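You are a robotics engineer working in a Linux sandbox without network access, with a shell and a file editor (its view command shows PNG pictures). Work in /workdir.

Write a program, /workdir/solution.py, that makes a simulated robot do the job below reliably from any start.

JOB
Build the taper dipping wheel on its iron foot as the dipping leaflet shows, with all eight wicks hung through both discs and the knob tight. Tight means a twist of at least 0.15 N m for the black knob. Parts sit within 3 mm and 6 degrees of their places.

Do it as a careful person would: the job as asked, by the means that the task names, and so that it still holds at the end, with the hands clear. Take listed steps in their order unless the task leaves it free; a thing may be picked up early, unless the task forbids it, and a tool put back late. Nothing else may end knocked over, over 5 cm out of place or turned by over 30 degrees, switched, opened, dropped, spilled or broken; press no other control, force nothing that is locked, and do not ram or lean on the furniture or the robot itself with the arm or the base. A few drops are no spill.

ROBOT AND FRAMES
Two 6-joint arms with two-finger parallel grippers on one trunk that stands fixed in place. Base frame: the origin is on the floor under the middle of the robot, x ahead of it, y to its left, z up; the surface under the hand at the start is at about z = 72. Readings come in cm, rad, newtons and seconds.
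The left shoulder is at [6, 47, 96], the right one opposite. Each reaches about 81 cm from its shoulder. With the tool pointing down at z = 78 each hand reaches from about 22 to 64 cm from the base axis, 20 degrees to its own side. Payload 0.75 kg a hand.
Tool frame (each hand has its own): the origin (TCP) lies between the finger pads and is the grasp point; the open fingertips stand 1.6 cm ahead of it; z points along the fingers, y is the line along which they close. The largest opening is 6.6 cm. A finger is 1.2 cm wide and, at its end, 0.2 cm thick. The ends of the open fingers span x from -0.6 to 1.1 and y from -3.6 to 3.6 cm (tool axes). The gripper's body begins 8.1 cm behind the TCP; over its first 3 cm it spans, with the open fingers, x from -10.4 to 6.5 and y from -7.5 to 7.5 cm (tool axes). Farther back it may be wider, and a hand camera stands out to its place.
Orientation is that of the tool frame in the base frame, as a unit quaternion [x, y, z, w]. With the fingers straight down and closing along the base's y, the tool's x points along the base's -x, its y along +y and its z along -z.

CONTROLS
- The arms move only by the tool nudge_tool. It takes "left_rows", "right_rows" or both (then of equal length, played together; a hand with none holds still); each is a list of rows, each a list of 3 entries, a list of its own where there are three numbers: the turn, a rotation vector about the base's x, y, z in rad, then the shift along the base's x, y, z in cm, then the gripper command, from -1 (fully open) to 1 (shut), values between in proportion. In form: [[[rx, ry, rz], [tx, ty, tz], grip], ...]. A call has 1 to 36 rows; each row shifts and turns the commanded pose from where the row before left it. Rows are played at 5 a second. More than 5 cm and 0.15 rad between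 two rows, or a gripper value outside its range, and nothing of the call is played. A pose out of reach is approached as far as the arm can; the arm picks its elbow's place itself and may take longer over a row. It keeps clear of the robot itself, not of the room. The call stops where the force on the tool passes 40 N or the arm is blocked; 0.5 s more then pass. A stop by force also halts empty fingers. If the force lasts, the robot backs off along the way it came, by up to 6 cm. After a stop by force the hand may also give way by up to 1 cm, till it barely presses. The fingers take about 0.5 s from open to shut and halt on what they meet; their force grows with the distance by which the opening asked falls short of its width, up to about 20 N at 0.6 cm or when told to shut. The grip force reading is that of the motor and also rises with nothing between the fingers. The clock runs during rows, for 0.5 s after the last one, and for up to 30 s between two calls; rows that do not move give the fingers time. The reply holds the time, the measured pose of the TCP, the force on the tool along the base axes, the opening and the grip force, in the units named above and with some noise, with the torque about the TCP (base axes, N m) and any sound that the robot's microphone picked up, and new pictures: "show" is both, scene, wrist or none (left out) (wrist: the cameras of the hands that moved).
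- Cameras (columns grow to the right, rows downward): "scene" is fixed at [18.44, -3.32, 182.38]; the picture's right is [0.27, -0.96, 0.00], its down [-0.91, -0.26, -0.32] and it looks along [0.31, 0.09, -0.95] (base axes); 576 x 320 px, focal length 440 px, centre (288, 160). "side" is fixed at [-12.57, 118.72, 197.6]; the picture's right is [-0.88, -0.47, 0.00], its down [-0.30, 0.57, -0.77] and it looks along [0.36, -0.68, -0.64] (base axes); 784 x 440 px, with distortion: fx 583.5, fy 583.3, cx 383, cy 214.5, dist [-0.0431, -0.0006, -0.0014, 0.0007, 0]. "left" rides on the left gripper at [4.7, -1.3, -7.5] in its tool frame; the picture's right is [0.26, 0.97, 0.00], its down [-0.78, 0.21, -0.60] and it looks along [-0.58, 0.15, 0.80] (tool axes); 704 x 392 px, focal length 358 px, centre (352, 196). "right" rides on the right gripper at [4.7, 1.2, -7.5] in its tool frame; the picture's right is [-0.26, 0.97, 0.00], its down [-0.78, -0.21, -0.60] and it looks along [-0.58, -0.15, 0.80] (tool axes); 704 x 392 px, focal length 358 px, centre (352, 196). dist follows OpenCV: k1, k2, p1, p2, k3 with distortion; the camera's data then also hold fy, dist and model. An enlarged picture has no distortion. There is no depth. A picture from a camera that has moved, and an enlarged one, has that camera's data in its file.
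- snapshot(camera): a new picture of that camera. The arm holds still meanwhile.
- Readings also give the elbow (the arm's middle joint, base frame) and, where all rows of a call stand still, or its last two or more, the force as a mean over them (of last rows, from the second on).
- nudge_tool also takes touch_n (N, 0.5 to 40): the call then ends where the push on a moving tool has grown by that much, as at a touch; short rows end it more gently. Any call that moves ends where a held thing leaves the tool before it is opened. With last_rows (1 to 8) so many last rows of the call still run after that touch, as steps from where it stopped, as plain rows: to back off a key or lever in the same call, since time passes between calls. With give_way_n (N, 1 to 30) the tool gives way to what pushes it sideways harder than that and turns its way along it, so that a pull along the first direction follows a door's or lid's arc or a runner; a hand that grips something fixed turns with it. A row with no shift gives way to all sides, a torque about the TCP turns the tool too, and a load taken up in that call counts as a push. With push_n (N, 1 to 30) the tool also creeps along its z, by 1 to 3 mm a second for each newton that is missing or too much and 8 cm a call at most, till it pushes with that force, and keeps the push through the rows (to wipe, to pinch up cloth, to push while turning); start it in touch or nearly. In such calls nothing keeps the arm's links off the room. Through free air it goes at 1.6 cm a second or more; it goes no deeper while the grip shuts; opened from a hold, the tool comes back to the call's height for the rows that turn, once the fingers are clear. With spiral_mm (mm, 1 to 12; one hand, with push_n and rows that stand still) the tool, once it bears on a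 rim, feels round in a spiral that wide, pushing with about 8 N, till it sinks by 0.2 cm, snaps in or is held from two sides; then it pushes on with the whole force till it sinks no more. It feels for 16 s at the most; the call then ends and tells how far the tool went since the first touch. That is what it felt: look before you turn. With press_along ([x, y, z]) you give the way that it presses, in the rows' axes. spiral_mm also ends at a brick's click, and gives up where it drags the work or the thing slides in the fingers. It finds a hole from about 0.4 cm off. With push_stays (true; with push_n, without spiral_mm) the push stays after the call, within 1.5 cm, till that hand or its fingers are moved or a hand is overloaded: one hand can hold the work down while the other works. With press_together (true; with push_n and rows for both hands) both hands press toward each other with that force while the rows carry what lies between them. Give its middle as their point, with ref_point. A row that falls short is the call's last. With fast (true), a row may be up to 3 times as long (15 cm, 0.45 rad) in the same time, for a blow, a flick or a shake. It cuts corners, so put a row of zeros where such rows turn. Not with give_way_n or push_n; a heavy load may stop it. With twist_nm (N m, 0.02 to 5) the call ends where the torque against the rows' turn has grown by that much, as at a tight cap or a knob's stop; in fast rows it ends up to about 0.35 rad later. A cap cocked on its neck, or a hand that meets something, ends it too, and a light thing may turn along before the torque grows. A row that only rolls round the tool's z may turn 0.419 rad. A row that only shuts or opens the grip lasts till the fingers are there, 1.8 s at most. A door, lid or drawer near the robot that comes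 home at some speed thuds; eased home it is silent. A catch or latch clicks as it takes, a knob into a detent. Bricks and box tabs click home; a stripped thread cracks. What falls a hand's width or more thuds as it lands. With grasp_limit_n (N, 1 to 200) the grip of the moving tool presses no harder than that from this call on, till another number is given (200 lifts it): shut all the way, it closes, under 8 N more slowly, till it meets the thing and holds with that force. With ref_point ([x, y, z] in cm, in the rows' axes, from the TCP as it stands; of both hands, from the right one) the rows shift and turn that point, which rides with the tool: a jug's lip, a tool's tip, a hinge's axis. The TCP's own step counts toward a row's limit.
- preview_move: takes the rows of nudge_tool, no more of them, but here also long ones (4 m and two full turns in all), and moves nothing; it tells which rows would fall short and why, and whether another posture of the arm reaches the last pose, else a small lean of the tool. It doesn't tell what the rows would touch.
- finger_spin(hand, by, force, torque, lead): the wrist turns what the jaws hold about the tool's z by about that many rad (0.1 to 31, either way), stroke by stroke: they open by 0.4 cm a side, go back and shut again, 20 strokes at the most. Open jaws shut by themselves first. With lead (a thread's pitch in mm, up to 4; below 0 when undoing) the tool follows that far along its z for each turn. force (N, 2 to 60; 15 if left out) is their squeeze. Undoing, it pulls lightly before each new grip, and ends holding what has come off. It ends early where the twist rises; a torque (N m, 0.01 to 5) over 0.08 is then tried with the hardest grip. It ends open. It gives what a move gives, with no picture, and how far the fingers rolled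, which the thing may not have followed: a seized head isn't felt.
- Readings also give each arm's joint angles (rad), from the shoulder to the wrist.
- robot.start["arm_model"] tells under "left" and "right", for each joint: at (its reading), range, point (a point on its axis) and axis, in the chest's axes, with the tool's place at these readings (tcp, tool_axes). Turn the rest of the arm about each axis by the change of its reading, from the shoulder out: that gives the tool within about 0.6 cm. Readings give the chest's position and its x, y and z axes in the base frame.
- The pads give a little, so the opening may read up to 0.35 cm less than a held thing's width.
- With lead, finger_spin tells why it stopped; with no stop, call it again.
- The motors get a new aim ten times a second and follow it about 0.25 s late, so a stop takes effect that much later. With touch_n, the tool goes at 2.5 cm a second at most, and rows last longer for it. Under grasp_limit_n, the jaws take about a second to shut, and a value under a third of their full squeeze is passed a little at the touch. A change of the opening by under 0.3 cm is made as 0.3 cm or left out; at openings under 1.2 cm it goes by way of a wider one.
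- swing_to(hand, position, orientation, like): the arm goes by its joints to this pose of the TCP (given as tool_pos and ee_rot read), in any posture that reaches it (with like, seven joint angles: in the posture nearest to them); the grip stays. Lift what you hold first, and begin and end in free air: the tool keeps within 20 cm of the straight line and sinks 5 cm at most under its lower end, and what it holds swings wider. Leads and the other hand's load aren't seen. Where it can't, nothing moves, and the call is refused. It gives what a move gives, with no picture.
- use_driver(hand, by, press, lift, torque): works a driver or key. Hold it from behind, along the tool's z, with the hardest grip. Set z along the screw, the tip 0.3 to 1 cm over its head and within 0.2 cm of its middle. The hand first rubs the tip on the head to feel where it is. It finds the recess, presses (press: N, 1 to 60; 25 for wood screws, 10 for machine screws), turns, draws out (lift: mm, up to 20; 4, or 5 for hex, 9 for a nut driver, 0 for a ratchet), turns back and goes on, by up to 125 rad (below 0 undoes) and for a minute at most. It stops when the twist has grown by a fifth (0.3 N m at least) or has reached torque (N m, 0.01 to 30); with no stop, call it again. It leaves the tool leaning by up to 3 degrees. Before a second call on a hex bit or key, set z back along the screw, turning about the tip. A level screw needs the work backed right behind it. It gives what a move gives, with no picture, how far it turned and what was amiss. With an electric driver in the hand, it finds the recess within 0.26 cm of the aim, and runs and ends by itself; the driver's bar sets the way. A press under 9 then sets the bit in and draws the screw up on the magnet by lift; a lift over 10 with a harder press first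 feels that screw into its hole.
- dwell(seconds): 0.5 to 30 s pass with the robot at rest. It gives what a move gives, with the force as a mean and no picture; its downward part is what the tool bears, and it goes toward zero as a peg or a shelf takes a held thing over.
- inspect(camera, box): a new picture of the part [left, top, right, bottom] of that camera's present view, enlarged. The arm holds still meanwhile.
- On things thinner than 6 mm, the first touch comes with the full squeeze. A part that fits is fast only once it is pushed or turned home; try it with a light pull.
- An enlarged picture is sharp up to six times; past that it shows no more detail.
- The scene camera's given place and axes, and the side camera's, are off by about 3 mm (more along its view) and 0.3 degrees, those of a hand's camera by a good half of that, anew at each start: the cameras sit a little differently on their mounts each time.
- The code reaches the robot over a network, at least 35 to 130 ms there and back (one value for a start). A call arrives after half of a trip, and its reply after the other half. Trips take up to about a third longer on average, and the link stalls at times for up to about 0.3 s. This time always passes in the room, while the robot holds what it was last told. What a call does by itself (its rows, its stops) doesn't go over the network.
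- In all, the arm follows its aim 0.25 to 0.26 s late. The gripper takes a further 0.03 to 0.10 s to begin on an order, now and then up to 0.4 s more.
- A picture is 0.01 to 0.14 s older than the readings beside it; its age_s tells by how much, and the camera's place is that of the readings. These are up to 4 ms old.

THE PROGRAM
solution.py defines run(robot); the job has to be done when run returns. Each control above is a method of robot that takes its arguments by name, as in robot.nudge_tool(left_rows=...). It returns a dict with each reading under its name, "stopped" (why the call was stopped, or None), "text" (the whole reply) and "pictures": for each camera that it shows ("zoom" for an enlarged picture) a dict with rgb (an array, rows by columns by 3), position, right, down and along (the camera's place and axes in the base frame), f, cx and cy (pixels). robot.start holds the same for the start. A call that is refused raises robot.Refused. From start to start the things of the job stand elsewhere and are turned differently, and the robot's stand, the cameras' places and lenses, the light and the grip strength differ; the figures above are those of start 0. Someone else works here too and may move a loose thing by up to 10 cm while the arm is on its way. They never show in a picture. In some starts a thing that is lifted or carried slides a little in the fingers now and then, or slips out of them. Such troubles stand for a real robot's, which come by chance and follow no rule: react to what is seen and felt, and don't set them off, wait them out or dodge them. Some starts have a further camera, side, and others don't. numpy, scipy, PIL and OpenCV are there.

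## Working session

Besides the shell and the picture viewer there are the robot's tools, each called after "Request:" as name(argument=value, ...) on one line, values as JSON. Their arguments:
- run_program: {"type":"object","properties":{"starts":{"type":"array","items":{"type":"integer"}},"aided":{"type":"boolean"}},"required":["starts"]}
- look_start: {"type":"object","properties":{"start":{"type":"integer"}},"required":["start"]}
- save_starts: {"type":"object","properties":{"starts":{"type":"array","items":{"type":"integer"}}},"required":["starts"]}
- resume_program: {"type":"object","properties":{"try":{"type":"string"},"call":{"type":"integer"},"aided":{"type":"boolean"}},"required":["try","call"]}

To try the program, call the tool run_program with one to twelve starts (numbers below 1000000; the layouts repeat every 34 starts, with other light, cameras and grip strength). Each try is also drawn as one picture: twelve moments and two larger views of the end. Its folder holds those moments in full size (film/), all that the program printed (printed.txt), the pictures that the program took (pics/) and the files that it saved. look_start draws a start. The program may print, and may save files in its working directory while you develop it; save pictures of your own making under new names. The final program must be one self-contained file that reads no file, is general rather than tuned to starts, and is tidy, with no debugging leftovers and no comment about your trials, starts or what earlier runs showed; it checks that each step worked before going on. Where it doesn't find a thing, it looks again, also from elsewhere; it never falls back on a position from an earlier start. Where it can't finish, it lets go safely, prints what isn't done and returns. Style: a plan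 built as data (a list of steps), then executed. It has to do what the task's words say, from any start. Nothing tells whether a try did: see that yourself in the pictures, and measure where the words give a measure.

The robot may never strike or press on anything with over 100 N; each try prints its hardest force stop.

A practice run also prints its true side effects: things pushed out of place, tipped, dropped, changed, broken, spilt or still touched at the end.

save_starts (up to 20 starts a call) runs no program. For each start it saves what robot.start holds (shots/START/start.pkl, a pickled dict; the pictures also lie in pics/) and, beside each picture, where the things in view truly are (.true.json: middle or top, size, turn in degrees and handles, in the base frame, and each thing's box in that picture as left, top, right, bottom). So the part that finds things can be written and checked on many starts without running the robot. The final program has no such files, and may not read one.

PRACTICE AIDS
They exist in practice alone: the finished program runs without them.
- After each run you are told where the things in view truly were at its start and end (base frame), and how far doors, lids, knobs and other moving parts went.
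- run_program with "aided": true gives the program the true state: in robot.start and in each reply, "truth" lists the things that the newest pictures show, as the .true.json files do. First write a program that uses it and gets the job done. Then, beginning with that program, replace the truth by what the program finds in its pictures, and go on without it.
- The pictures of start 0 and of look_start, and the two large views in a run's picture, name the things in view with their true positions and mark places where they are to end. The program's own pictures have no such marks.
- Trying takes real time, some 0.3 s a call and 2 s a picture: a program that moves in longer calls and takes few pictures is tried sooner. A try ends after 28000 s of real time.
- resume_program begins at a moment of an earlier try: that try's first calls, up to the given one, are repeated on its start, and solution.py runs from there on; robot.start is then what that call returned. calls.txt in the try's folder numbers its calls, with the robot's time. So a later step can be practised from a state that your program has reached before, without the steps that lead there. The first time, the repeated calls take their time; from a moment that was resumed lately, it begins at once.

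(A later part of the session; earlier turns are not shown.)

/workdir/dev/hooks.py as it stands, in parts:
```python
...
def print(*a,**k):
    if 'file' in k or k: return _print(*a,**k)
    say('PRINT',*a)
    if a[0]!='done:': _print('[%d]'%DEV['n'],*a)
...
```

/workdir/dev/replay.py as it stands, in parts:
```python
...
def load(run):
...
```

```bash
cd /workdir && cat src/l_job.py src/m_plan.py dev/hooks.py
```

```text
# ---------------------------------------------------------------- the steps, and what is done when they go wrong

ATTEMPTS = 8
LOOSE = ("foot", "rack", "red disc", "blue disc", "white keeper", "sleeve", "knob")


class Builder(Screwer):
    """Works through the plan."""

    def survey(self):
        """Finds the things, and learns the arms' errors from looking at them."""
        for hand in self.hands:
            self.gauge_fingers(hand, hand.eye.view(self.robot.start["pictures"][hand.side]))
        for hand in self.hands:
            self.park(hand)
        view = self.picture(self.scene)
        self.spot(self.scene, view, self.named["leaflet"])
        for name in LOOSE:
            if not self.spot(self.scene, view, self.named[name]):
                self.find(self.named[name])
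            if name == "rack":
                for part, seat in zip([p for p in self.parts if p.name in ("post", "wick")], RACK_SEATS):
                    part.home = seat
                    self.sit(part, seat)
        for hand in self.hands:
            if self.watch(hand, self.named["foot"].middle, [self.named["foot"]], distance=36, elevations=(55, 45, 65)):
                self.look(hand.eye, [self.named["foot"]])
                self.study(hand.eye, self.picture(hand.eye), [p for p in self.known() if p.name != "wick"])
        for part in map(self.named.get, LOOSE[1:]):
            if not self.sees(part):
                self.find(part)

    def direct(self, part, seat):
        """The way that takes a part to its seat with one grip.  The bore of a lying sleeve is not known well enough."""
        if part.kind.flip is not None and not part.holder and tilt_of(part.pose) > 0.5:
            return None
        return self.choose(part, seat)

    def stand(self, part, seat=None):
        """A bare place on the table, with the way to it, from which the part can go on to a seat."""
        handy = np.array([36, np.clip(part.middle[1], -20, 12), TABLE])
        spots, leans = [], [0.0] if part.holder else self.open_leans(part)
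        for spot in sorted(self.bare_spots(part.shape.ball[1]), key=lambda spot: np.linalg.norm(spot - handy)):
            if len(spots) < 4 and all(np.linalg.norm(spot - other) > 6 for other in spots):
                spots.append(spot)
        for rest, spot in itertools.product(part.kind.stands, spots):
            stand, now = Seat(None, shift(*spot) @ rest, 0.0, LIFT), (part.pose, part.holder)
            part.pose, part.holder = stand.pose, None
            onward = apart([part], self.known(part)) > 1.5 and (seat is None or self.direct(part, seat))
            part.pose, part.holder = now
            way = onward and self.choose(part, stand, leans)
            if way:
                return stand, way
        return None, None

    def set_down(self, part, stand, way):
        self.travel(way.hand, way.hand.aim(self.place(stand, stand.hover, way.turn) @ inverse(part.grip)))
        self.slide(part, stand, way, stand.hover, 0.05)
        self.let_go(way.hand, part)

    def restage(self, part, seat):
        """Puts a part down where it can be gripped better."""
        stand, way = self.stand(part, seat)
        if not way and not part.holder and part.kind.flip is not None:
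            self.suppose(part, part.pose @ part.kind.flip, spread(0.03, 0.2))
            stand, way = self.stand(part, seat)
        if not way:
            raise Trouble(f"no grip takes the {part.name} to its seat")
        if not part.holder:
            self.take(part, way)
        self.set_down(part, stand, way)
        self.find(part, part.middle)

    def fetch(self, part, seat, afresh):
        """Gets a part into a hand that can put it on its seat."""
        way = None if afresh else self.direct(part, seat)
        for _ in range(2):
            if not way:
                self.restage(part, seat)
                way = self.direct(part, seat)
        if not way:
            raise Trouble(f"no grip takes the {part.name} to its seat")
        if not part.holder:
            self.take(part, way)
        return way

    def withdraw(self, hand):
        if hand.load:
            if self.clearance(hand, hand.q, hand.opening, load=(hand.load, hand.load.grip)) < 0:
                self.move(hand, hand.line(raised(hand.tool, hand.load.lift)), 0.3)
        elif self.clearance(hand, hand.q, OPEN) < 0.3:
            self.jaws(hand, min(hand.opening + RELEASE, OPEN))
            self.move(hand, hand.line(backed(hand.tool, STANDOFF)), 0.4, OPEN)
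        else:
            self.jaws(hand, OPEN)

    def lodged(self, part, seat):
        """Looks whether a part is in a seat, or stuck on its way in."""
        base = self.named[seat.base]
        guesses = [self.place(seat, height) for height in np.arange(0, seat.entry + 0.5, 0.6)]
        for hand in self.free_hands(base.middle):
            self.sit(part, seat)
            if self.watch(hand, part.middle, [part], distance=30, elevations=(40, 30, 50)):
                view = self.picture(hand.eye, np.vstack([carry(guess, part.shape.corners) for guess in guesses]), 2.0)
                part.pose = part.seat = None
                self.study(hand.eye, view, self.stack(self.root(base)))
                if self.likeliest(hand.eye, view, part, guesses, spread(0.04, 0.25)):
                    height = self.offset(part, seat)[0]
                    part.lift = seat.hover - height
                    if height < seat.thread + 0.3:
                        self.sit(part, seat, 0.0, np.clip(height, 0, seat.thread))
                    return True
        part.pose = part.seat = None
        return False

    def recover(self, part, seat):
        """Clears the hands, and finds out anew where the part and the stacks are."""
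        last, hand = part.middle if part.pose is not None else None, part.holder
        if hand and hand.opening < part.kind.width - 0.7:
            part.holder = hand.load = part.pose = None
        for hand in self.hands:
            self.withdraw(hand)
        for base in (self.named["foot"], self.named["rack"]):
            if not self.sees(base):
                self.find(base, base.middle)
                self.shake(base)
        if part.holder:
            return
        near = [s for s in (seat, part.home) if s and last is not None and np.hypot(*(self.place(s)[:3, 3] - last)[:2]) < 11]
        if not any(self.lodged(part, s) for s in near):
            self.find(part, last)

    def mount(self, part, seat, afresh):
        way = self.fetch(part, seat, afresh)
        if seat.thread:
            way = self.sweep(part, seat, way)
        self.insert(part, seat, way)
        if way.notches:
            self.wind(seat, way, [])
        self.let_go(way.hand, part)
        self.confirm(part, seat, way, seat.thread)

    def fit(self, name, seat):
        """Puts one part on its seat.  After a mishap it finds out how things stand, and goes on from there."""
        part = next(p for p in self.parts if p.name == name and self.root(p).name != "foot")
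        for attempt in range(ATTEMPTS):
            self.daring = min(0.1 * attempt, 0.5)
            try:
                if attempt:
                    self.recover(part, seat)
                if part.seat is not seat:
                    self.mount(part, seat, afresh=part.holder and attempt % 2 == 0)
                if seat.thread:
                    self.tighten(part, seat)
                return
            except Trouble as trouble:
                print(f"{name}: {trouble}")
        raise Trouble(f"the {name} could not be fitted")

    def review(self):
        """Looks at the wheel from several sides, till each part but the hidden post has shown in its place."""
        wheel, azimuths = self.stack(self.named["foot"]), []
        unseen = [part for part in wheel if part.name != "post"]
        for hand in self.free_hands(wheel[0].middle) * 3:
            if unseen and self.watch(hand, wheel[1].middle, unseen, distance=30, elevations=(22, 30, 40), avoid=azimuths):
                azimuths.append(np.arctan2(*hand.eye.lens().pose[1::-1, 2]))
                self.shake(wheel[0])
                seen = self.look(hand.eye, wheel)
                unseen = [part for part in unseen if part not in seen]
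        if unseen:
            raise Trouble("not seen in place: " + ", ".join(part.name for part in unseen))

    def retire(self):
        """Puts down what a hand still holds, and takes both hands away."""
        for hand in sorted(self.hands, key=lambda hand: hand.load is None):
            try:
                self.withdraw(hand)
                if hand.load:
                    stand, way = self.stand(hand.load)
                    if way:
                        self.set_down(hand.load, stand, way)
                if hand.load:
                    sunk = raised(hand.tool, TABLE - carry(hand.load.pose, hand.load.shape.skin)[:, 2].min())
                    self.play(hand, hand.paced(hand.line(sunk), 0.3), free=False, touch_n=6)
                    self.let_go(hand, hand.load)
                self.park(hand)
            except Trouble as trouble:
                print(f"{hand.side} hand: {trouble}")


# ---------------------------------------------------------------- the plan

def on_post(height, radius):
    return Seat("post", shift(z=height), POST_SHOULDER - height, POST_TOP - height + 1.0 + 0.35 * radius,
                spread((0.006, 0.006, 0.025), 0.03))


def in_hole(eighth):
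    angle = eighth * np.pi / 4
    return Seat("blue disc", shift(HOLE_CIRCLE * np.cos(angle), HOLE_CIRCLE * np.sin(angle), 0.6 - WICK_SHANK),
                WICK_SHANK, WICK_SHANK + 1.3, spread(0.015, (0.12, 0.12, 0.03)), 0.35, (0.1, 0.8, 1.6))


RACK_SEATS = [Seat("rack", shift(*RACK_POST, MAT + 0.05), 2.0, 3.5, spread((0.012, 0.012, 0.025), 0.04))] + [
    Seat("rack", shift(*hole, RACK_TOP - WICK_SHANK), WICK_SHANK, 11.0, spread(0.01, (0.12, 0.12, 0.04))) for hole in RACK_HOLES]

POST_SEAT = Seat("foot", shift(z=1.5), 1.95, 4.8, spread((0.012, 0.012, 0.025), 0.03))
KNOB_SEAT = Seat("post", shift(z=13.5), 1.0, 2.6, spread((0.01, 0.01, 0.1), (0.04, 0.04, 0.15)), drops=(0.55,), thread=0.55)

# Each step has its words, its action and that action's arguments.
PLAN = [
    ("find the parts", Builder.survey),
    ("stand the post in the foot", Builder.fit, "post", POST_SEAT),
    ("slide the red disc onto the post", Builder.fit, "red disc", on_post(3.0, 5.6)),
    ("slide the sleeve onto the post", Builder.fit, "sleeve", on_post(5.0, 1.4)),
    ("slide the blue disc onto the post", Builder.fit, "blue disc", on_post(9.6, 5.6)),
    *[(f"hang wick {count} through both discs", Builder.fit, "wick", in_hole(eighth))
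      for count, eighth in enumerate((0, 4, 2, 6, 1, 5, 3, 7), 1)],
    ("slide the white keeper onto the post", Builder.fit, "white keeper", on_post(11.8, 4.6)),
    ("screw the knob on tight", Builder.fit, "knob", KNOB_SEAT),
    ("check the whole wheel", Builder.review),
]


def run(robot):
    builder, to_do = Builder(robot, new_parts()), list(PLAN)
    try:
        while to_do:
            words, action, *arguments = to_do[0]
            action(builder, *arguments)
            print("done:", words)
            to_do.pop(0)
    except (Trouble, np.linalg.LinAlgError) as trouble:
        print("stopped:", trouble)
    builder.retire()
    for words, *_ in to_do:
        print("not done:", words)
# ---- DEV HOOKS
import pickle,time,os,sys,traceback
np.set_printoptions(precision=2,suppress=True,linewidth=200)
LOG=dict(calls=[],notes=[],states=[]); TRUTH={}; DEV=dict(shop=None,n=0,draw=True)
TN={'square post':'post','red guide disc':'red disc','blue wick disc':'blue disc','wooden sleeve':'sleeve','white keeper disc':'white keeper','weighted wick':'wick','black knob':'knob','iron foot':'foot','wick rack board':'rack'}
def _strip(r):
    r=dict(r); r['pictures']={k:{a:b for a,b in v.items() if a!='rgb'} for k,v in r.get('pictures',{}).items()}; return r
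def _truth(r):
    if r.get('truth'):
        T={}
        for t in r['truth']:
            if t['name'] in TN: T.setdefault(TN[t['name']],[]).append(t)
        TRUTH.clear(); TRUTH.update(T)
def note(*a):
    with open('say.txt','a') as f: print(*a,file=f)
def say(*a): note('[%d %.0fs]'%(DEV['n'],DEV.get('t',0)),*a)
def tell(*a): say(*a); print('[%d]'%DEV['n'],*a,flush=True)
class Spy:
    def __init__(s,robot): s.robot=robot; s.start=robot.start; s.Refused=robot.Refused; LOG['start']=_strip(robot.start); _truth(robot.start)
    def __getattr__(s,name):
        def f(**kw):
            r=getattr(s.robot,name)(**kw); DEV['n']+=1; DEV['t']=r.get('t',DEV.get('t',0)); _truth(r)
            LOG['calls'].append((name,kw,_strip(r)))
            if r.get('stopped'): say('STOPPED',r['stopped'])
            if 'sound' in r['text'] or 'thud' in r['text'] or 'click' in r['text']: say('SOUND',[l for l in r['text'].splitlines() if 'sound' in l or 'thud' in l or 'click' in l])
            return r
        return f
def truth_err(p):
    if p.name not in TRUTH or p.pose is None: return None
    m=p.middle if p.name!='rack' else carry(p.pose,[0,0,5.42])
    if p.name in('wick','knob'): m=carry(p.pose,[0,0,{'wick':5.25,'knob':1.5}[p.name]])
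    t=min(TRUTH[p.name],key=lambda t:np.linalg.norm(m-t['centre']))
    return 'err %s yaw %.1f tilt %.1f/%s'%((m-t['centre']).round(2),wrap(yaw_of(p.pose)/DEG-t['yaw'],90),tilt_of(p.pose)/DEG,t.get('tilt'))
def overlay(view,bodies,others):
    im=np.clip(view.rgb,0,255).astype(np.uint8)[...,::-1].copy()
    for b in bodies:
        t=Trace(view,b,others)
        if len(t.rows)<4: continue
        t.search(0.05); w=t.match(0.015)[1]
        for (u,v),ww in zip(t.pixels,w): cv2.circle(im,(int(u*16),int(v*16)),10,(0,255,0) if ww>.3 else (255,0,255),-1,cv2.LINE_AA,4)
    return im
def dump_state(shop):
    _seats=lambda:RACK_SEATS+[s[-1] for s in PLAN if len(s)>2]
    d=dict(n=DEV['n'],cov=shop.belief.cov.copy(),scene=shop.scene.error.copy(),hands=[],parts=[])
    for h in shop.hands: d['hands'].append(dict(errors=h.errors.copy(),eye=h.eye.error.copy(),mount=h.eye.mount,grip=h.grip,q=h.q.copy(),reading=h.reading.copy(),opening=h.opening,load=shop.parts.index(h.load) if h.load else None,drive={k:np.copy(v) for k,v in vars(h.drive).items() if k!='linkage'}))
    for p in shop.parts: d['parts'].append({k:(np.copy(v) if isinstance(v,np.ndarray) else (_seats().index(v) if k in('seat','home') and v else v)) for k,v in vars(p).items() if k not in('shape','kind','holder','slot')})
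    return d
def load_state(shop,d,readings=False):
    shop.belief.cov=d['cov'].copy(); shop.scene.error=d['scene'].copy()
    for p,e in zip(shop.parts,d['parts']): vars(p).update(e); p.holder=None; p.seat=None if e.get('seat') is None else (RACK_SEATS+[s[-1] for s in PLAN if len(s)>2])[e['seat']]; p.home=None if e.get('home') is None else RACK_SEATS[e['home']]
    for h,e in zip(shop.hands,d['hands']):
        h.errors=e['errors'].copy(); h.eye.error=e['eye'].copy(); h.eye.mount=e['mount']; h.grip=e['grip']; vars(h.drive).update({k:np.copy(v) for k,v in e['drive'].items()})
        h.load=shop.parts[e['load']] if e['load'] is not None else None
        if h.load: h.load.holder=h
        if readings: h.q=e['q'].copy(); h.reading=e['reading'].copy(); h.opening=e['opening']
        h.correct(np.zeros(12))
_init=Shop.__init__
def _i(s,*a,**k): _init(s,*a,**k); DEV['shop']=s
Shop.__init__=_i
def shot(view,bodies,others):
    if DEV['draw']:
        DEV['k']=DEV.get('k',0)+1
        cv2.imwrite('v%04d_%03d.jpg'%(DEV['n'],DEV['k']),overlay(view,bodies,others),[1,85])
_study=Shop.study
def _s(s,eye,view,parts,*a,**k):
    parts=list(parts); before={p:p.pose.copy() for p in parts if p.pose is not None}
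    LOG['notes'].append(dict(kind='study',n=DEV['n'],eye=eye.name,parts=[s.parts.index(p) for p in parts],state=dump_state(s)))
    r=s.reach(eye,parts) if parts else 0
    t=time.process_time(); got=_study(s,eye,view,parts,*a,**k); others=s.blockers(eye)
    say('study',eye.name,'reach %.2f %.1fs'%(r,time.process_time()-t))
    for p in before:
        n=view.edges(p,others)[:,7].sum(); d=between(before[p],p.pose)
        if n>15 or p in got: note('      %-12s %s share %.2f n %3d moved %s %.1fdeg  %s'%(p.name,'ok ' if p in got else 'NO ',agreement(view,p,others,.03),n,d[3:].round(2),np.linalg.norm(d[:3])/DEG,truth_err(p) or ''))
    shot(view,list(before),others)
    return got
Shop.study=_s
_rec=Shop.recognise
def _r(s,eye,view,part,place,*a,**k):
    LOG['notes'].append(dict(kind='recognise',n=DEV['n'],eye=eye.name,parts=[s.parts.index(part)],place=place,state=dump_state(s)))
    DEV['trials']=[]; ok=_rec(s,eye,view,part,place,*a,**k)
    say('recognise',eye.name,part.name,place[:2],ok,DEV['trials'],truth_err(part) or '')
    shot(view,[part] if ok else [],s.blockers(eye)); return ok
Shop.recognise=_r
_trial=Shop.trial
def _t(s,*a,**k):
    f=_trial(s,*a,**k); DEV.setdefault('trials',[]).append('%s/%.0f'%(' '.join('%.2f'%v for v in f.shares),f.surprise)); return f
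Shop.trial=_t
def rel(s,part,seat,turn):
    m=inverse(s.place(seat,0,turn))@part.pose; return 'rel %s rot %s'%(m[:3,3].round(2),(between(np.eye(4),m)[:3]/DEG).round(1))
def spy(name,after):
    old=getattr(Shop,name)
    def f(s,*a,**k):
        r=old(s,*a,**k); after(s,r,*a,**k); return r
    setattr(Shop,name,f)
spy('choose',lambda s,w,part,seat,*a:say('WAY',part.name,w and '%s lean %.0f drop %.1f'%(w.hand.side,180-tilt_of(w.grasp)/DEG,w.drop)))
spy('take',lambda s,r,part,way:say('took',part.name,way.hand.opening))
spy('sight',lambda s,r,part,seat,way:say('sighted doubt %.3f'%s.doubt(part,s.named[seat.base]),rel(s,part,seat,way.turn)))
spy('line_up',lambda s,r,part,seat,way:say('lined up',rel(s,part,seat,way.turn)))
spy('glance',lambda s,r,part,seat:say('glance',part in r,len(r),'az %.0f'%(np.arctan2(*s.other(part.holder).eye.lens().pose[1::-1,2])/DEG),'offset',np.array(s.offset(part,seat))))
spy('slide',lambda s,r,part,seat,way,a,b:say('slide to %.2f'%b,r,rel(s,part,seat,way.turn),way.hand.force))
def _c(s,r,part,seat,way,*a): say('CONFIRMED',part.name,rel(s,part,seat,way.turn),truth_err(part) or ''); LOG['states'].append(dump_state(s))
spy('confirm',_c)
_lik=Shop.likeliest
def _l(s,eye,view,part,*a):
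    DEV['trials']=[]; ok=_lik(s,eye,view,part,*a)
    if part.holder and ok: say('likeliest',part.name,ok,'least %.2f'%a[-1],DEV['trials'],truth_err(part) or ''); shot(view,[part],s.blockers(eye))
    return ok
Shop.likeliest=_l
_wind=Screwer.wind
def _w(s,seat,way,torques):
    k=len(torques); r=_wind(s,seat,way,torques); hand=way.hand
    say('wind',hand.side,'TIGHT' if r else '','lean %.0f'%(180-tilt_of(hand.tool)/DEG),np.array(torques[k:]),'w',hand.opening,[(t[0]['centre'],t[0]['yaw']) for t in (TRUTH.get('knob'),TRUTH.get('foot')) if t])
    return r
Screwer.wind=_w
_print=print
def print(*a,**k):
    if 'file' in k or k: return _print(*a,**k)
    say('PRINT',*a)
    if a[0]!='done:': _print('[%d]'%DEV['n'],*a)
def resumed(robot,run,n):
    log=pickle.load(open('/workdir/runs/%s/log.pkl'%run,'rb'))
    class F: start=dict(log['start'],pictures={k:dict(p,rgb=np.zeros((320,576,3) if k=='scene' else (392,704,3))) for k,p in log['start']['pictures'].items()})
    shop=Builder(F,new_parts()); load_state(shop,[s for s in log['states'] if s['n']==n][-1],True); shop.robot=robot; DEV['n']=n; DEV['n0']=n; LOG['start']=log['start']; LOG['n0']=n
    return shop
_play=Shop.play
def _p(s,hand,*a,**k):
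    r=_play(s,hand,*a,**k); p=hand.load
    if p and p.name in TRUTH:
        m=carry(p.pose,[0,0,{'wick':5.25,'knob':1.5}[p.name]]) if p.name in('wick','knob') else p.middle
        t=min(TRUTH[p.name],key=lambda t:np.linalg.norm(m-t['centre'])); e=np.r_[m-t['centre'],((t.get('tilt') or 0)-tilt_of(p.pose)/DEG)/10]
        old=DEV.get('held')
        if old and old[0] is p and np.abs(e-old[1]).max()>.3: say('INHAND',p.name,(e-old[1]).round(2))
        DEV['held']=(p,e)
    return r
Shop.play=_p
def logged(run):
    def f(robot):
        try: run(Spy(robot))
        except Exception: say(traceback.format_exc()); _print(traceback.format_exc()[-400:])
        finally:
            say('cpu %.0f'%time.process_time())
            pickle.dump(LOG,open('log.pkl','wb'))
    return f
```

```bash
cd /workdir && ls runs && grep -h "INHAND" -r runs/*/say.txt | head -80; cat dev/sm.sh; cat dev/mock.py; cat dev/replay.py dev/lib.py build.py
```

```text
002_start0
003_start0
004_start0
005_start0
005_start14
005_start4
006_start8
007_start1
007_start2
008_start0
008_start10
008_start11
008_start12
008_start13
008_start15
008_start3
008_start4
008_start5
008_start6
008_start7
008_start9
009_start0
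009_start12
009_start15
009_start18
009_start19
009_start2
009_start3
009_start7
010_start1
010_start4
010_start7
011_start1
011_start4
011_start7
012_start1
012_start4
012_start7
013_start0
013_start12
013_start4
013_start7
014_start4
015_start4
016_start4
017_start0
017_start15
017_start16
017_start7
[106 192s] INHAND sleeve [0.07 0.45 0.21 0.12]
[78 128s] INHAND red disc [ 0.11 -0.15  0.39  0.03]
[38 59s] INHAND post [ 0.41 -0.01 -0.08  0.45]
[43 72s] INHAND post [-0.58 -0.03 -0.02 -0.48]
[46 76s] INHAND post [ 0.24  0.21 -0.06  0.41]
[47 77s] INHAND post [ 0.32  0.19 -0.13  0.27]
[50 82s] INHAND post [-1.38 -0.37 -1.7  -0.11]
[53 86s] INHAND post [ 0.17  0.25 -0.67  0.09]
[54 87s] INHAND post [-0.27  0.21 -0.06  0.3 ]
[55 89s] INHAND post [ 0.32 -0.36 -1.34 -0.14]
[57 91s] INHAND post [-0.23  0.12  1.35 -0.2 ]
[68 111s] INHAND post [ 0.08 -0.27 -0.2   0.54]
[70 114s] INHAND post [ 0.15 -0.17 -0.08  0.7 ]
[76 122s] INHAND post [-0.3   0.33  0.64 -1.67]
[94 165s] INHAND post [ 0.01  0.19  0.14 -0.59]
[109 198s] INHAND post [0.37 0.43 0.04 0.26]
[116 217s] INHAND post [-0.37 -0.04  0.07 -0.76]
[349 729s] INHAND wick [ 0.03 -0.16  0.04  0.4 ]
[356 747s] INHAND wick [-0.21  0.17 -0.   -0.33]
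[419 875s] INHAND knob [-0.12  0.1   0.    0.54]
[43 69s] INHAND post [ 0.35  0.25 -2.69 -0.21]
[88 158s] INHAND sleeve [-0.04  0.15  0.02 17.82]
[228 438s] INHAND sleeve [-0.01  0.11  0.   -0.32]
[234 452s] INHAND sleeve [-0.04  0.05  0.01  0.3 ]
[237 456s] INHAND sleeve [-0.01  0.05  0.01 -0.32]
[432 882s] INHAND wick [ 0.33 -0.25  0.12  0.43]
[441 908s] INHAND wick [-0.28  0.21 -0.11 -0.41]
[502 1042s] INHAND knob [ 0.01  0.02 -0.06  0.32]
[369 744s] INHAND knob [-0.04  0.13  0.07  0.45]
#!/bin/bash
# sm.sh RUN [pattern]: short summary of a try
grep -E "${2:-WAY|PRINT|STOPPED|SOUND|CONFIRMED|likeliest|Error|Trouble|recognise.*(left|right)|False}" /workdir/runs/$1/say.txt | cut -c1-${3:-170}
"""kinematic mock: planning only.  python3 dev/mock.py START [variant]"""
exec(open('/workdir/dev/replay.py').read())
import time,traceback,json
def layout(start):
    T={}
    for f in sorted(glob.glob('/workdir/shots/%d/pics/*.true.json'%start)):
        d=json.load(open(f)); d=d['things'] if isinstance(d,dict) and 'things' in d else d
        for t in d:
            if t['name'] in TN or 'leaflet' in t['name']: T[TN.get(t['name'],'leaflet')]=t
    return T
class MockRobot:
    def __init__(s,start):
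        s.start=pickle.load(open('/workdir/shots/%d/start.pkl'%start,'rb')); s.r={k:v for k,v in s.start.items() if k.startswith(('left','right'))}; s.n=0; s.rows=0
class Mock(Builder):
    def play(s,hand,path,grips=None,free=True,**k):
        grips=[hand.grip]*len(path) if grips is None else grips; hand.grip=grips[-1]; s.robot.n+=1; s.robot.rows+=len(path)
        for q in path:
            if not within_range(q,0.06): s.out.append('RANGE%s'%q.round(2)); break
        if len(path)>1 and np.abs(np.diff(path,axis=0)).max()>.35: s.out.append('JUMP')
        gap=min(apart(hand.bodies(q)[:2],s.other(hand).bodies()) for q in path[::2])
        if gap<1.5: s.out.append('ARMS%.1f'%gap)
        hand.q=np.array(path[-1]); hand.opening=(1-hand.grip)*OPEN/2 if hand.grip<.99 else s.target.kind.width-.12; hand.reading=hand.linkage.tool(hand.q); hand.correct(np.zeros(12))
    def picture(s,eye,*a,**k): s.robot.n+=1; return eye.lens()
    def study(s,eye,view,parts):
        others=s.blockers(eye); return [p for p in parts if view.edges(p,others)[:,7].sum()*4>15]
    def doubt(s,*a): return 0
    def likeliest(s,*a): return False
    def track(s,*a): pass
    def wind(s,seat,way,tq):
        hand,n=way.hand,way.notches; s.out.append('wind%s%.0f/%d'%(hand.side[0],180-tilt_of(hand.tool)/DEG,n))
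        hand.roll_torque=0; Builder.wind(s,seat,way,tq); return len(tq)>n
    def bare_spots(s,r):
        f=s.named['foot'].pose[:3,3]; return np.array([[x,y,72.] for x in np.arange(20+r,80,2.) for y in np.arange(f[1]-10+r,f[1]+19-r,2.) if np.hypot(x-f[0],y-f[1])>8+r])
    def find(s,part,last=None): s.out.append('staged')
    def recover(s,*a): raise RuntimeError('recover')
    def take(s,part,way):
        s.out.append('%s%.0f'%(way.hand.side[0],180-tilt_of(way.grasp)/DEG)+('d%.1f'%way.drop if way.drop>.2 else '')); Builder.take(s,part,way)
    def pinch(s,hand,part): s.target=part; Builder.pinch(s,hand,part)
    def park(s,hand): s.parks+=1; Builder.park(s,hand)
_det=detour
def detour(*a):
    t=time.time(); w=_det(*a); SHOP.out.append('RRT%s%.0fs'%('' if w is not None else '-fail',time.time()-t)); return w
def make(start):
    global SHOP
    SHOP=s=Mock(MockRobot(start),new_parts()); s.out=[]; s.parks=0; T=layout(start); P=s.named
    f=T.get('foot'); r=T.get('rack')
    if f is None: f=dict(centre=[r['centre'][0],r['centre'][1]-31,0])
    if r is None: r=dict(centre=[f['centre'][0],f['centre'][1]+31,0],yaw=-90)
    P['foot'].pose=shift(*f['centre'][:2],72); P['rack'].pose=shift(*r['centre'][:2],72)@turn_z((r['yaw']+90)*DEG)
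    l=T.get('leaflet'); P['leaflet'].pose=shift(*l['centre'][:2],72)@turn_z((l['yaw']+90)*DEG)@shift(-7.4) if l else shift(f['centre'][0]+22,f['centre'][1]+2,72)
    for n,h,d in (('red disc',1,(-7,-19)),('blue disc',1.1,(-5,-35)),('white keeper',.85,(14,-26)),('sleeve',2.3,(6,-38)),('knob',1.5,(-14,27))):
        t=T.get(n) or dict(centre=[f['centre'][0]+d[0],f['centre'][1]+d[1],72.6+h],yaw=0)
        P[n].pose=shift(*t['centre'])@turn_z(t['yaw']*DEG)@turn_y(np.pi/2 if (t.get('tilt') or 0)>45 else 0)@shift(z=-h)
    for part,seat in zip([p for p in s.parts if p.name in('post','wick')],RACK_SEATS): part.home=seat; s.sit(part,seat)
    return s
def go(start,edit=None):
    s=make(start); t=time.time()
    if edit: edit(s)
    try:
        for h in s.hands: s.park(h)
        for _,action,*a in PLAN[1:]: s.out.append('|'+(a[0][:2] if a else 'rev')); action(s,*a)
    except Exception as e: s.out.append('FAIL '+(traceback.format_exc()[-600:] if str(e)!='recover' else ''))
    return '%2d %s calls %d parks %d rows %d cpu %.0f'%(start,' '.join(s.out),s.robot.n,s.parks,s.robot.rows,time.time()-t)
def print(*a): SHOP.out.append('<%s>'%a[0])
if __name__=='__main__':
    import multiprocessing as mp
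    for line in mp.Pool(os.cpu_count()).imap(go,[int(a) for a in sys.argv[1:]] or range(20)): sys.stdout.write(line+'\n'); sys.stdout.flush()
exec(open('/workdir/dev/lib.py').read())
import json,re
_h=open('/workdir/dev/hooks.py').read()
exec(_h[_h.index('def dump_state'):_h.index('_init=Shop')]); exec(_h[_h.index('TN='):_h.index('def _strip')])
exec(_h[_h.index('def truth_err'):_h.index('def dump_state')]); TRUTH={}; DEV=dict(n=0)
def load(run):
    d='/workdir/runs/'+run; log=pickle.load(open(d+'/log.pkl','rb'))
    files=sorted((f for f in os.listdir(d+'/pics') if f.endswith('.png') and not f.startswith('000_')),key=lambda f:int(f.split('_')[0]))
    for k,p in log['start']['pictures'].items(): p['file']=d+'/pics/000_%s.png'%k
    i=0
    for c in log['calls']:
        for k,p in c[2]['pictures'].items():
            p['file']=d+'/pics/'+files[i]; i+=1
    TRUTH.clear()
    for t in log['start'].get('truth') or []:
        if t['name'] in TN: TRUTH.setdefault(TN[t['name']],[]).append(t)
    return log
def pic(p): return dict(p,rgb=cv2.imread(p['file'])[...,::-1].copy())
class Fake:
    def __init__(s,log): s.start=dict(log['start'],pictures={k:dict(p,rgb=np.zeros((320,576,3) if k=='scene' else (392,704,3))) for k,p in log['start']['pictures'].items()})
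def at(log,note,shop=None):
    """shop in the note's state, eye, view"""
    if shop is None: shop=Shop(Fake(log),new_parts()); load_state(shop,note['state'],True)
    else:
        for h in shop.hands: h.read(([log['start']]+[c[2] for c in log['calls'][:note['n']] if h.side+'_ee_rot' in c[2]])[-1])
    eye=dict(left=shop.left.eye,right=shop.right.eye,scene=shop.scene)[note['eye']] if 'eye' in note else None
    ps=log['calls'][note['n']-1][2]['pictures']
    return shop,eye,(eye.view(pic(list(ps.values())[0])) if ps and eye else None)
import glob,pickle,sys,os
for _f in sorted(glob.glob('/workdir/src/*.py')):
    exec(compile(open(_f).read(),_f,'exec'),globals())
np.set_printoptions(precision=3,suppress=True,linewidth=200)
def campose(p): 
    U,_,V=np.linalg.svd(np.array([p['right'],p['down'],p['along']]).T); return pose(U@V,p['position'])
def draw(view,bodies,others=(),k=1,path=None,crop=None):
    im=cv2.resize(np.clip(view.rgb,0,255).astype(np.uint8)[...,::-1],None,fx=k,fy=k,interpolation=cv2.INTER_CUBIC).copy()
    for b in bodies:
        t=Trace(view,b,list(bodies)+list(others))
        if len(t.rows)<4: continue
        t.search(0.05); w=t.match(0.015)[1]
        for (u,v),ww in zip(t.pixels,w):
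            cv2.circle(im,(int(((u+.5)*k-.5)*16),int(((v+.5)*k-.5)*16)),12,(0,255,0) if ww>.3 else (255,0,255),-1,cv2.LINE_AA,4)
    if crop is not None: im=im[int(crop[1]*k):int(crop[3]*k),int(crop[0]*k):int(crop[2]*k)]
    if path: cv2.imwrite(path,im)
    return im
def grid(ims,cols,path,w=704):
    h=int(w*392/704); out=[]
    for im in ims:
        s=min(w/im.shape[1],h/im.shape[0]); im=cv2.resize(im,None,fx=s,fy=s,interpolation=cv2.INTER_AREA if s<1 else cv2.INTER_CUBIC)
        c=np.zeros((h,w,3),np.uint8); c[:min(h,im.shape[0]),:min(w,im.shape[1])]=im[:h,:w]; out.append(c)
    while len(out)%cols: out.append(out[0]*0)
    cv2.imwrite(path,np.vstack([np.hstack(out[i:i+cols]) for i in range(0,len(out),cols)]))
def scatter(x,y,c=None,lim=None,size=(600,700),step=None,r=1):
    x,y=np.asarray(x),np.asarray(y); lim=lim or (x.min(),x.max(),y.min(),y.max()); im=np.full(size+(3,),(255,200,200),np.uint8)
    X=lambda v:((np.asarray(v)-lim[0])/(lim[1]-lim[0])*size[1]).astype(int); Y=lambda v:((lim[3]-np.asarray(v))/(lim[3]-lim[2])*size[0]).astype(int)
    for i,(a,b) in enumerate(zip(X(x),Y(y))): cv2.circle(im,(int(a),int(b)),r,(0,0,0) if c is None else tuple(float(v) for v in c[i][::-1]),-1)
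    if step:
        for v in np.arange(np.ceil(lim[0]/step[0]),lim[1]/step[0])*step[0]: im[::4,min(X(v),size[1]-1)]=0; cv2.putText(im,'%.3g'%v,(int(X(v)),size[0]-3),0,.4,(0,0,0))
        for v in np.arange(np.ceil(lim[2]/step[1]),lim[3]/step[1])*step[1]: im[min(Y(v),size[0]-1),::4]=0; cv2.putText(im,'%.3g'%v,(2,int(Y(v))),0,.4,(0,0,0))
    return im
"""build.py [dev MAIN.py | final]"""
import sys,glob
src=''.join(open(f).read() for f in sorted(glob.glob('/workdir/src/*.py')))
if sys.argv[1]=='dev':
    src+='\n\n'+open('/workdir/dev/hooks.py').read()
    for f in sys.argv[2:]: src+='\n\n'+open(f).read()
    src+='\n\nrun=logged(run)\n'
open('/workdir/solution.py','w').write(src)
compile(src,'solution.py','exec'); print(len(src.splitlines()),'lines')
```

```bash
cd /workdir && grep -l "INHAND post" runs/*/say.txt; grep -n "INHAND" runs/017*/say.txt | head; for r in 017_start0 017_start7 017_start15 017_start16; do echo == $r; grep -E "took post" -B6 -A14 runs/$r/say.txt | cut -c1-170; done
```

```text
runs/013_start4/say.txt
runs/017_start0/say.txt
runs/017_start0/say.txt:64:[43 69s] INHAND post [ 0.35  0.25 -2.69 -0.21]
runs/017_start0/say.txt:107:[88 158s] INHAND sleeve [-0.04  0.15  0.02 17.82]
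runs/017_start0/say.txt:288:[228 438s] INHAND sleeve [-0.01  0.11  0.   -0.32]
runs/017_start0/say.txt:300:[234 452s] INHAND sleeve [-0.04  0.05  0.01  0.3 ]
runs/017_start0/say.txt:302:[237 456s] INHAND sleeve [-0.01  0.05  0.01 -0.32]
runs/017_start0/say.txt:606:[432 882s] INHAND wick [ 0.33 -0.25  0.12  0.43]
runs/017_start0/say.txt:641:[441 908s] INHAND wick [-0.28  0.21 -0.11 -0.41]
runs/017_start0/say.txt:755:[502 1042s] INHAND knob [ 0.01  0.02 -0.06  0.32]
runs/017_start16/say.txt:610:[369 744s] INHAND knob [-0.04  0.13  0.07  0.45]
== 017_start0
[32 42s] study left reach 0.81 0.2s
      rack         ok  share 0.84 n 190 moved [-0.06  0.06  0.  ] 0.1deg  err [ 0.05 -0.08  0.01] yaw -0.1 tilt 0.1/0
      post         ok  share 0.88 n 165 moved [-0.08  0.02  0.03] 0.6deg  err [ 0.08 -0.16  0.01] yaw -0.3 tilt 0.5/0
      wick         ok  share 0.86 n  46 moved [-0.1   0.09  0.  ] 0.2deg  err [-0.03 -0.06  0.09] yaw -0.1 tilt 0.2/0
      wick         ok  share 0.83 n  70 moved [-0.12  0.07  0.02] 0.2deg  err [-0.04 -0.07  0.11] yaw -0.1 tilt 0.3/0
      wick         ok  share 0.81 n  72 moved [-0.14  0.03  0.02] 0.7deg  err [-0.06 -0.07  0.11] yaw -0.1 tilt 0.7/0
[37 50s] took post 1.34
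[40 61s] likeliest post True least 0.64 ['0.86/4', '0.80/3', '0.86/5'] err [ 0.17 -0.01 -0.13] yaw -0.9 tilt 2.3/2
[40 61s] study right reach 0.54 0.1s
      post         ok  share 0.87 n 133 moved [-0.09 -0.06  0.06] 0.2deg  err [ 0.1  -0.08 -0.06] yaw -0.8 tilt 2.2/2
      foot         ok  share 0.75 n 134 moved [ 0.01  0.02 -0.  ] 0.0deg  err [ 0.05 -0.03 -0.02] yaw 0.1 tilt 0.1/0
[40 61s] glance True 2 az 109 offset [2.03 0.56]
[42 67s] study right reach 0.46 0.1s
      post         ok  share 0.87 n 129 moved [-0.05  0.12 -0.05] 0.4deg  err [ 0.07  0.01 -0.12] yaw -0.6 tilt 2.2/2
      foot         ok  share 0.84 n 135 moved [-0.01  0.    0.  ] 0.1deg  err [ 0.05 -0.03 -0.02] yaw -0.0 tilt 0.0/0
[42 67s] glance True 2 az 19 offset [1.98 0.58]
[42 67s] sighted doubt 0.020 rel [0.49 0.31 1.98] rot [ 0.5 -2.1  0.4]
[43 69s] INHAND post [ 0.35  0.25 -2.69 -0.21]
[49 76s] lined up rel [ 0.12 -0.19  2.83] rot [-0.3 -0.1 -0.1]
[50 78s] slide to 0.75 True rel [ 0.07 -0.01  0.82] rot [ 0.1 -0.  -0.1] [ 1.2 -0.5  2. ]
[51 78s] study right reach 0.51 0.1s
== 017_start7
      knob         ok  share 0.77 n 179 moved [ 0.09 -0.   -0.18] 0.4deg  err [-0.39 -0.37  0.12] yaw -1.0 tilt 1.1/0
[31 35s] PRINT done: find the parts
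[31 35s] WAY post left lean 58 drop 0.0
[33 40s] study left reach 1.05 0.1s
      rack         ok  share 0.88 n 159 moved [-0.12  0.05 -0.  ] 0.0deg  err [-0.58 -0.07  0.01] yaw -0.2 tilt 0.0/0
      post         ok  share 0.79 n 148 moved [-0.15  0.08  0.02] 4.0deg  err [-0.61  0.11  0.01] yaw 3.7 tilt 1.0/0
[38 48s] took post 1.31
[41 58s] study right reach 0.78 0.1s
      post         ok  share 0.77 n 114 moved [ 0.08 -0.13 -0.07] 1.6deg  err [-0.4  -0.05 -0.02] yaw 0.8 tilt 1.0/1
      foot         ok  share 0.79 n 150 moved [-0.01 -0.01 -0.  ] 0.1deg  err [-0.44 -0.03  0.03] yaw 0.2 tilt 0.1/0
[41 58s] glance True 2 az 88 offset [4.63 0.28]
[43 62s] study right reach 0.52 0.1s
      post         ok  share 0.82 n  98 moved [ 0.    0.06 -0.02] 0.3deg  err [-0.39 -0.03 -0.04] yaw 0.7 tilt 0.9/1
      foot         ok  share 0.84 n 151 moved [ 0.01  0.02 -0.  ] 0.1deg  err [-0.43 -0.02  0.03] yaw 0.2 tilt 0.1/0
[43 62s] glance True 2 az 43 offset [4.6  0.24]
[43 62s] sighted doubt 0.036 rel [ 0.17 -0.18  4.6 ] rot [ 0.8 -0.5  0.6]
[45 65s] lined up rel [-0.04  0.02  2.26] rot [-0.1  0.1 -0. ]
[46 67s] slide to 0.75 True rel [-0.07 -0.05  0.71] rot [ 0.  -0.1 -0.1] [ 0.9 -1.5  2.6]
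[47 67s] study right reach 0.44 0.1s
      post         ok  share 0.86 n 108 moved [ 0.06 -0.02  0.01] 0.5deg  err [-0.37 -0.06 -0.02] yaw 0.8 tilt 0.4/0
      foot         ok  share 0.88 n 178 moved [ 0.01  0.01 -0.  ] 0.1deg  err [-0.42 -0.01  0.03] yaw 0.2 tilt 0.1/0
== 017_start15
[30 43s] WAY post left lean 10 drop 0.0
[32 48s] study left reach 0.63 0.2s
      rack         ok  share 0.83 n 248 moved [0.02 0.01 0.  ] 0.2deg  err [ 0.42 -0.12  0.  ] yaw -0.2 tilt 0.1/0
      post         ok  share 0.88 n 247 moved [0.04 0.03 0.05] 0.3deg  err [ 0.43 -0.1   0.03] yaw -0.2 tilt 0.1/0
      wick         ok  share 0.79 n  82 moved [-0.06  0.03  0.01] 0.4deg  err [ 0.25 -0.14  0.09] yaw -0.2 tilt 0.4/0
      wick         ok  share 0.88 n  56 moved [-0.06  0.01  0.  ] 0.2deg  err [ 0.36 -0.19  0.09] yaw -0.2 tilt 0.2/0
[36 56s] took post 1.3
[39 66s] study right reach 0.75 0.1s
      post         ok  share 0.86 n 114 moved [ 0.12 -0.1  -0.08] 1.0deg  err [ 0.42 -0.11 -0.15] yaw -1.0 tilt 0.5/0
      foot         ok  share 0.83 n 151 moved [ 0.01  0.01 -0.  ] 0.0deg  err [ 0.38 -0.11 -0.05] yaw -0.2 tilt 0.0/0
[39 66s] glance True 2 az 119 offset [4.48 0.11]
[41 73s] study right reach 0.43 0.0s
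      post         ok  share 0.86 n 108 moved [-0.01  0.07  0.01] 0.7deg  err [ 0.44 -0.1  -0.14] yaw -0.5 tilt 0.2/0
      foot         ok  share 0.86 n 152 moved [-0.    0.04  0.  ] 0.1deg  err [ 0.38 -0.07 -0.05] yaw -0.2 tilt 0.1/0
[41 73s] glance True 2 az 29 offset [4.48 0.08]
[41 73s] sighted doubt 0.021 rel [ 0.04 -0.07  4.48] rot [-0.1 -0.  -0.3]
[44 77s] lined up rel [-0.01  0.01  2.29] rot [0.  0.  0.2]
[45 79s] slide to 0.75 True rel [ 0.02 -0.    0.69] rot [-0.1  0.   0.3] [ 1.4 -1.3  2.4]
[46 79s] study right reach 0.42 0.1s
      post         ok  share 0.83 n 139 moved [ 0.07  0.05 -0.  ] 0.5deg  err [ 0.43 -0.08 -0.14] yaw -0.6 tilt 0.3/0
      foot         ok  share 0.90 n 182 moved [0.   0.01 0.  ] 0.1deg  err [ 0.39 -0.06 -0.05] yaw -0.3 tilt 0.1/0
== 017_start16
      knob         ok  share 0.74 n 192 moved [-0.01 -0.   -0.  ] 0.2deg  err [ 0.11  0.   -0.06] yaw 32.2 tilt 3.1/0
[50 72s] PRINT done: find the parts
[50 72s] WAY post left lean 50 drop 0.0
[52 78s] study left reach 0.69 0.1s
      rack         ok  share 0.87 n 148 moved [-0.03 -0.06 -0.01] 0.1deg  err [ 0.08 -0.01 -0.01] yaw -0.0 tilt 0.1/0
      post         ok  share 0.86 n 142 moved [-0.04 -0.03  0.01] 1.1deg  err [ 0.1   0.1  -0.04] yaw 1.1 tilt 0.5/0
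[56 84s] took post 1.33
[60 99s] study right reach 0.68 0.1s
      post         ok  share 0.82 n 110 moved [-0.06  0.02 -0.01] 0.9deg  err [ 0.06  0.1  -0.03] yaw -0.4 tilt 0.5/0
      foot         ok  share 0.81 n 149 moved [-0.    0.03 -0.  ] 0.0deg  err [0.06 0.1  0.02] yaw -0.3 tilt 0.1/0
[60 99s] glance True 2 az 91 offset [4.73 0.08]
[62 105s] study right reach 0.42 0.1s
      post         ok  share 0.84 n 120 moved [ 0.01 -0.05 -0.01] 0.7deg  err [ 0.07  0.13 -0.04] yaw -0.2 tilt 0.2/0
      foot         ok  share 0.79 n 148 moved [ 0.01 -0.    0.  ] 0.0deg  err [0.07 0.1  0.02] yaw -0.2 tilt 0.1/0
[62 105s] glance True 2 az 0 offset [4.72 0.01]
[62 105s] sighted doubt 0.022 rel [ 0.01 -0.    4.72] rot [ 0.1  0.  -1. ]
[66 110s] lined up rel [0.02 0.03 2.31] rot [ 0.  -0.  -0.1]
[67 112s] slide to 0.75 True rel [ 0.09 -0.05  0.45] rot [-0.2 -0.4 -0.1] [-3.6  2.4  2.6]
[68 112s] study right reach 0.40 0.1s
      post         ok  share 0.82 n 174 moved [ 0.   -0.01  0.03] 0.8deg  err [0.03 0.14 0.03] yaw -1.1 tilt 0.3/0
      foot         ok  share 0.83 n 169 moved [ 0.01  0.01 -0.  ] 0.0deg  err [0.08 0.1  0.02] yaw -0.2 tilt 0.1/0
```

```bash
cd /workdir && python3 - <<'E'
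import pickle,numpy as np
np.set_printoptions(precision=2,suppress=True,linewidth=200)
log=pickle.load(open('runs/017_start0/log.pkl','rb'))
for n in range(33,45):
    name,kw,r=log['calls'][n-1]
    tr=[t for t in r.get('truth') or [] if t['name']=='square post']
    print(n,name,{k:len(v) if isinstance(v,list) else v for k,v in kw.items()},r.get('t'),r.get('left_tool_pos'),r.get('left_wrist_force'),r.get('left_gripper_width'),r.get('left_grasp_force'),[(t['centre'],t.get('tilt')) for t in tr])
print(log['calls'][36][2]['text'])
E
sed -n 1,60p runs/017_start0/printed.txt | cut -c1-200
```

```text
33 nudge_tool {'left_rows': 6} 44.4 [40.51, 36.81, 85.62] [1.2, 0.5, 2.4] 2.91 0.0 [([41.0, 36.0, 79.9], 0)]
34 nudge_tool {'left_rows': 5} 46.0 [40.7, 36.01, 84.16] [0.8, 0.5, 2.3] 2.91 0.0 [([41.0, 36.0, 79.9], 0)]
35 nudge_tool {'left_rows': 2} 47.0 [40.66, 36.14, 84.09] [4.0, -0.9, -3.7] 2.91 0.0 [([41.0, 36.0, 79.9], 0)]
36 nudge_tool {'left_rows': 3} 48.4 [40.63, 36.15, 84.09] [7.1, -1.3, 1.3] 1.33 20.6 [([40.9, 36.0, 79.9], 0)]
37 nudge_tool {'left_rows': 6} 50.2 [40.7, 36.19, 87.34] [-0.3, -0.7, -6.8] 1.34 20.0 [([41.0, 36.1, 80.4], 0)]
38 nudge_tool {'left_rows': 21} 55.6 [46.97, 0.5, 89.57] [-8.8, 7.3, 0.2] 1.34 20.1 [([47.2, 0.2, 82.8], 2)]
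39 nudge_tool {'right_rows': 18} 61.0 [47.0, 0.5, 89.57] [-8.6, 7.9, 0.2] 1.34 20.1 [([47.2, 0.2, 82.8], 2)]
40 inspect {'camera': 'right', 'box': 4} None None None None None [([47.2, 0.2, 82.8], 2)]
41 nudge_tool {'right_rows': 22} 67.4 [47.01, 0.5, 89.57] [-9.1, 7.7, -0.2] 1.34 20.4 [([47.2, 0.2, 82.8], 2)]
42 inspect {'camera': 'right', 'box': 4} None None None None None [([47.2, 0.2, 82.8], 2)]
43 nudge_tool {'left_rows': 5} 69.3 [47.26, 0.42, 92.29] [-11.0, 9.4, -3.4] 1.34 20.5 [([47.1, 0.1, 85.5], 0)]
44 nudge_tool {'left_rows': 5} 70.9 [47.06, 0.45, 89.91] [0.7, -1.2, 2.3] 1.34 20.3 [([47.0, 0.1, 83.1], 0)]
t: 50.2
left_tool_pos: [40.7, 36.19, 87.34]
left_ee_rot: [0.687, 0.69, -0.177, 0.144]
left_wrist_force: [-0.3, -0.7, -6.8]
left_moment: [0.03, -0.18, 0.13]
left_gripper_width: 1.34
left_grasp_force: 20.0
left_joint angles: [0.056, 0.216, 0.0, 2.032, 0.557, 0.993, -1.843]
left_elbow: [18.19, 46.3, 124.01]
right_tool_pos: [45.42, -41.89, 87.3]
right_ee_rot: [-0.208, 0.978, 0.012, 0.021]
right_wrist_force: [5.7, 0.3, -2.9]
right_moment: [0.1, -0.13, 0.0]
right_gripper_width: 6.6
right_grasp_force: 0.0
right_joint angles: [0.115, 0.267, 0.0, 1.871, 0.031, 0.963, -0.323]
right_elbow: [19.5, -45.39, 123.41]
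left joints allow a turn about the tool's z of: [1.222, -4.887]
chest position: [-0.0, -0.02, 95.99]
chest axes: [[1.0, 0.0, 0.0], [0.0, 1.0, 0.0], [0.0, 0.0, 1.0]]
[144] sleeve: the sleeve does not go in
[187] sleeve: the sleeve does not go in
[746] stopped: not seen in place: sleeve
[750] not done: check the whole wheel
```

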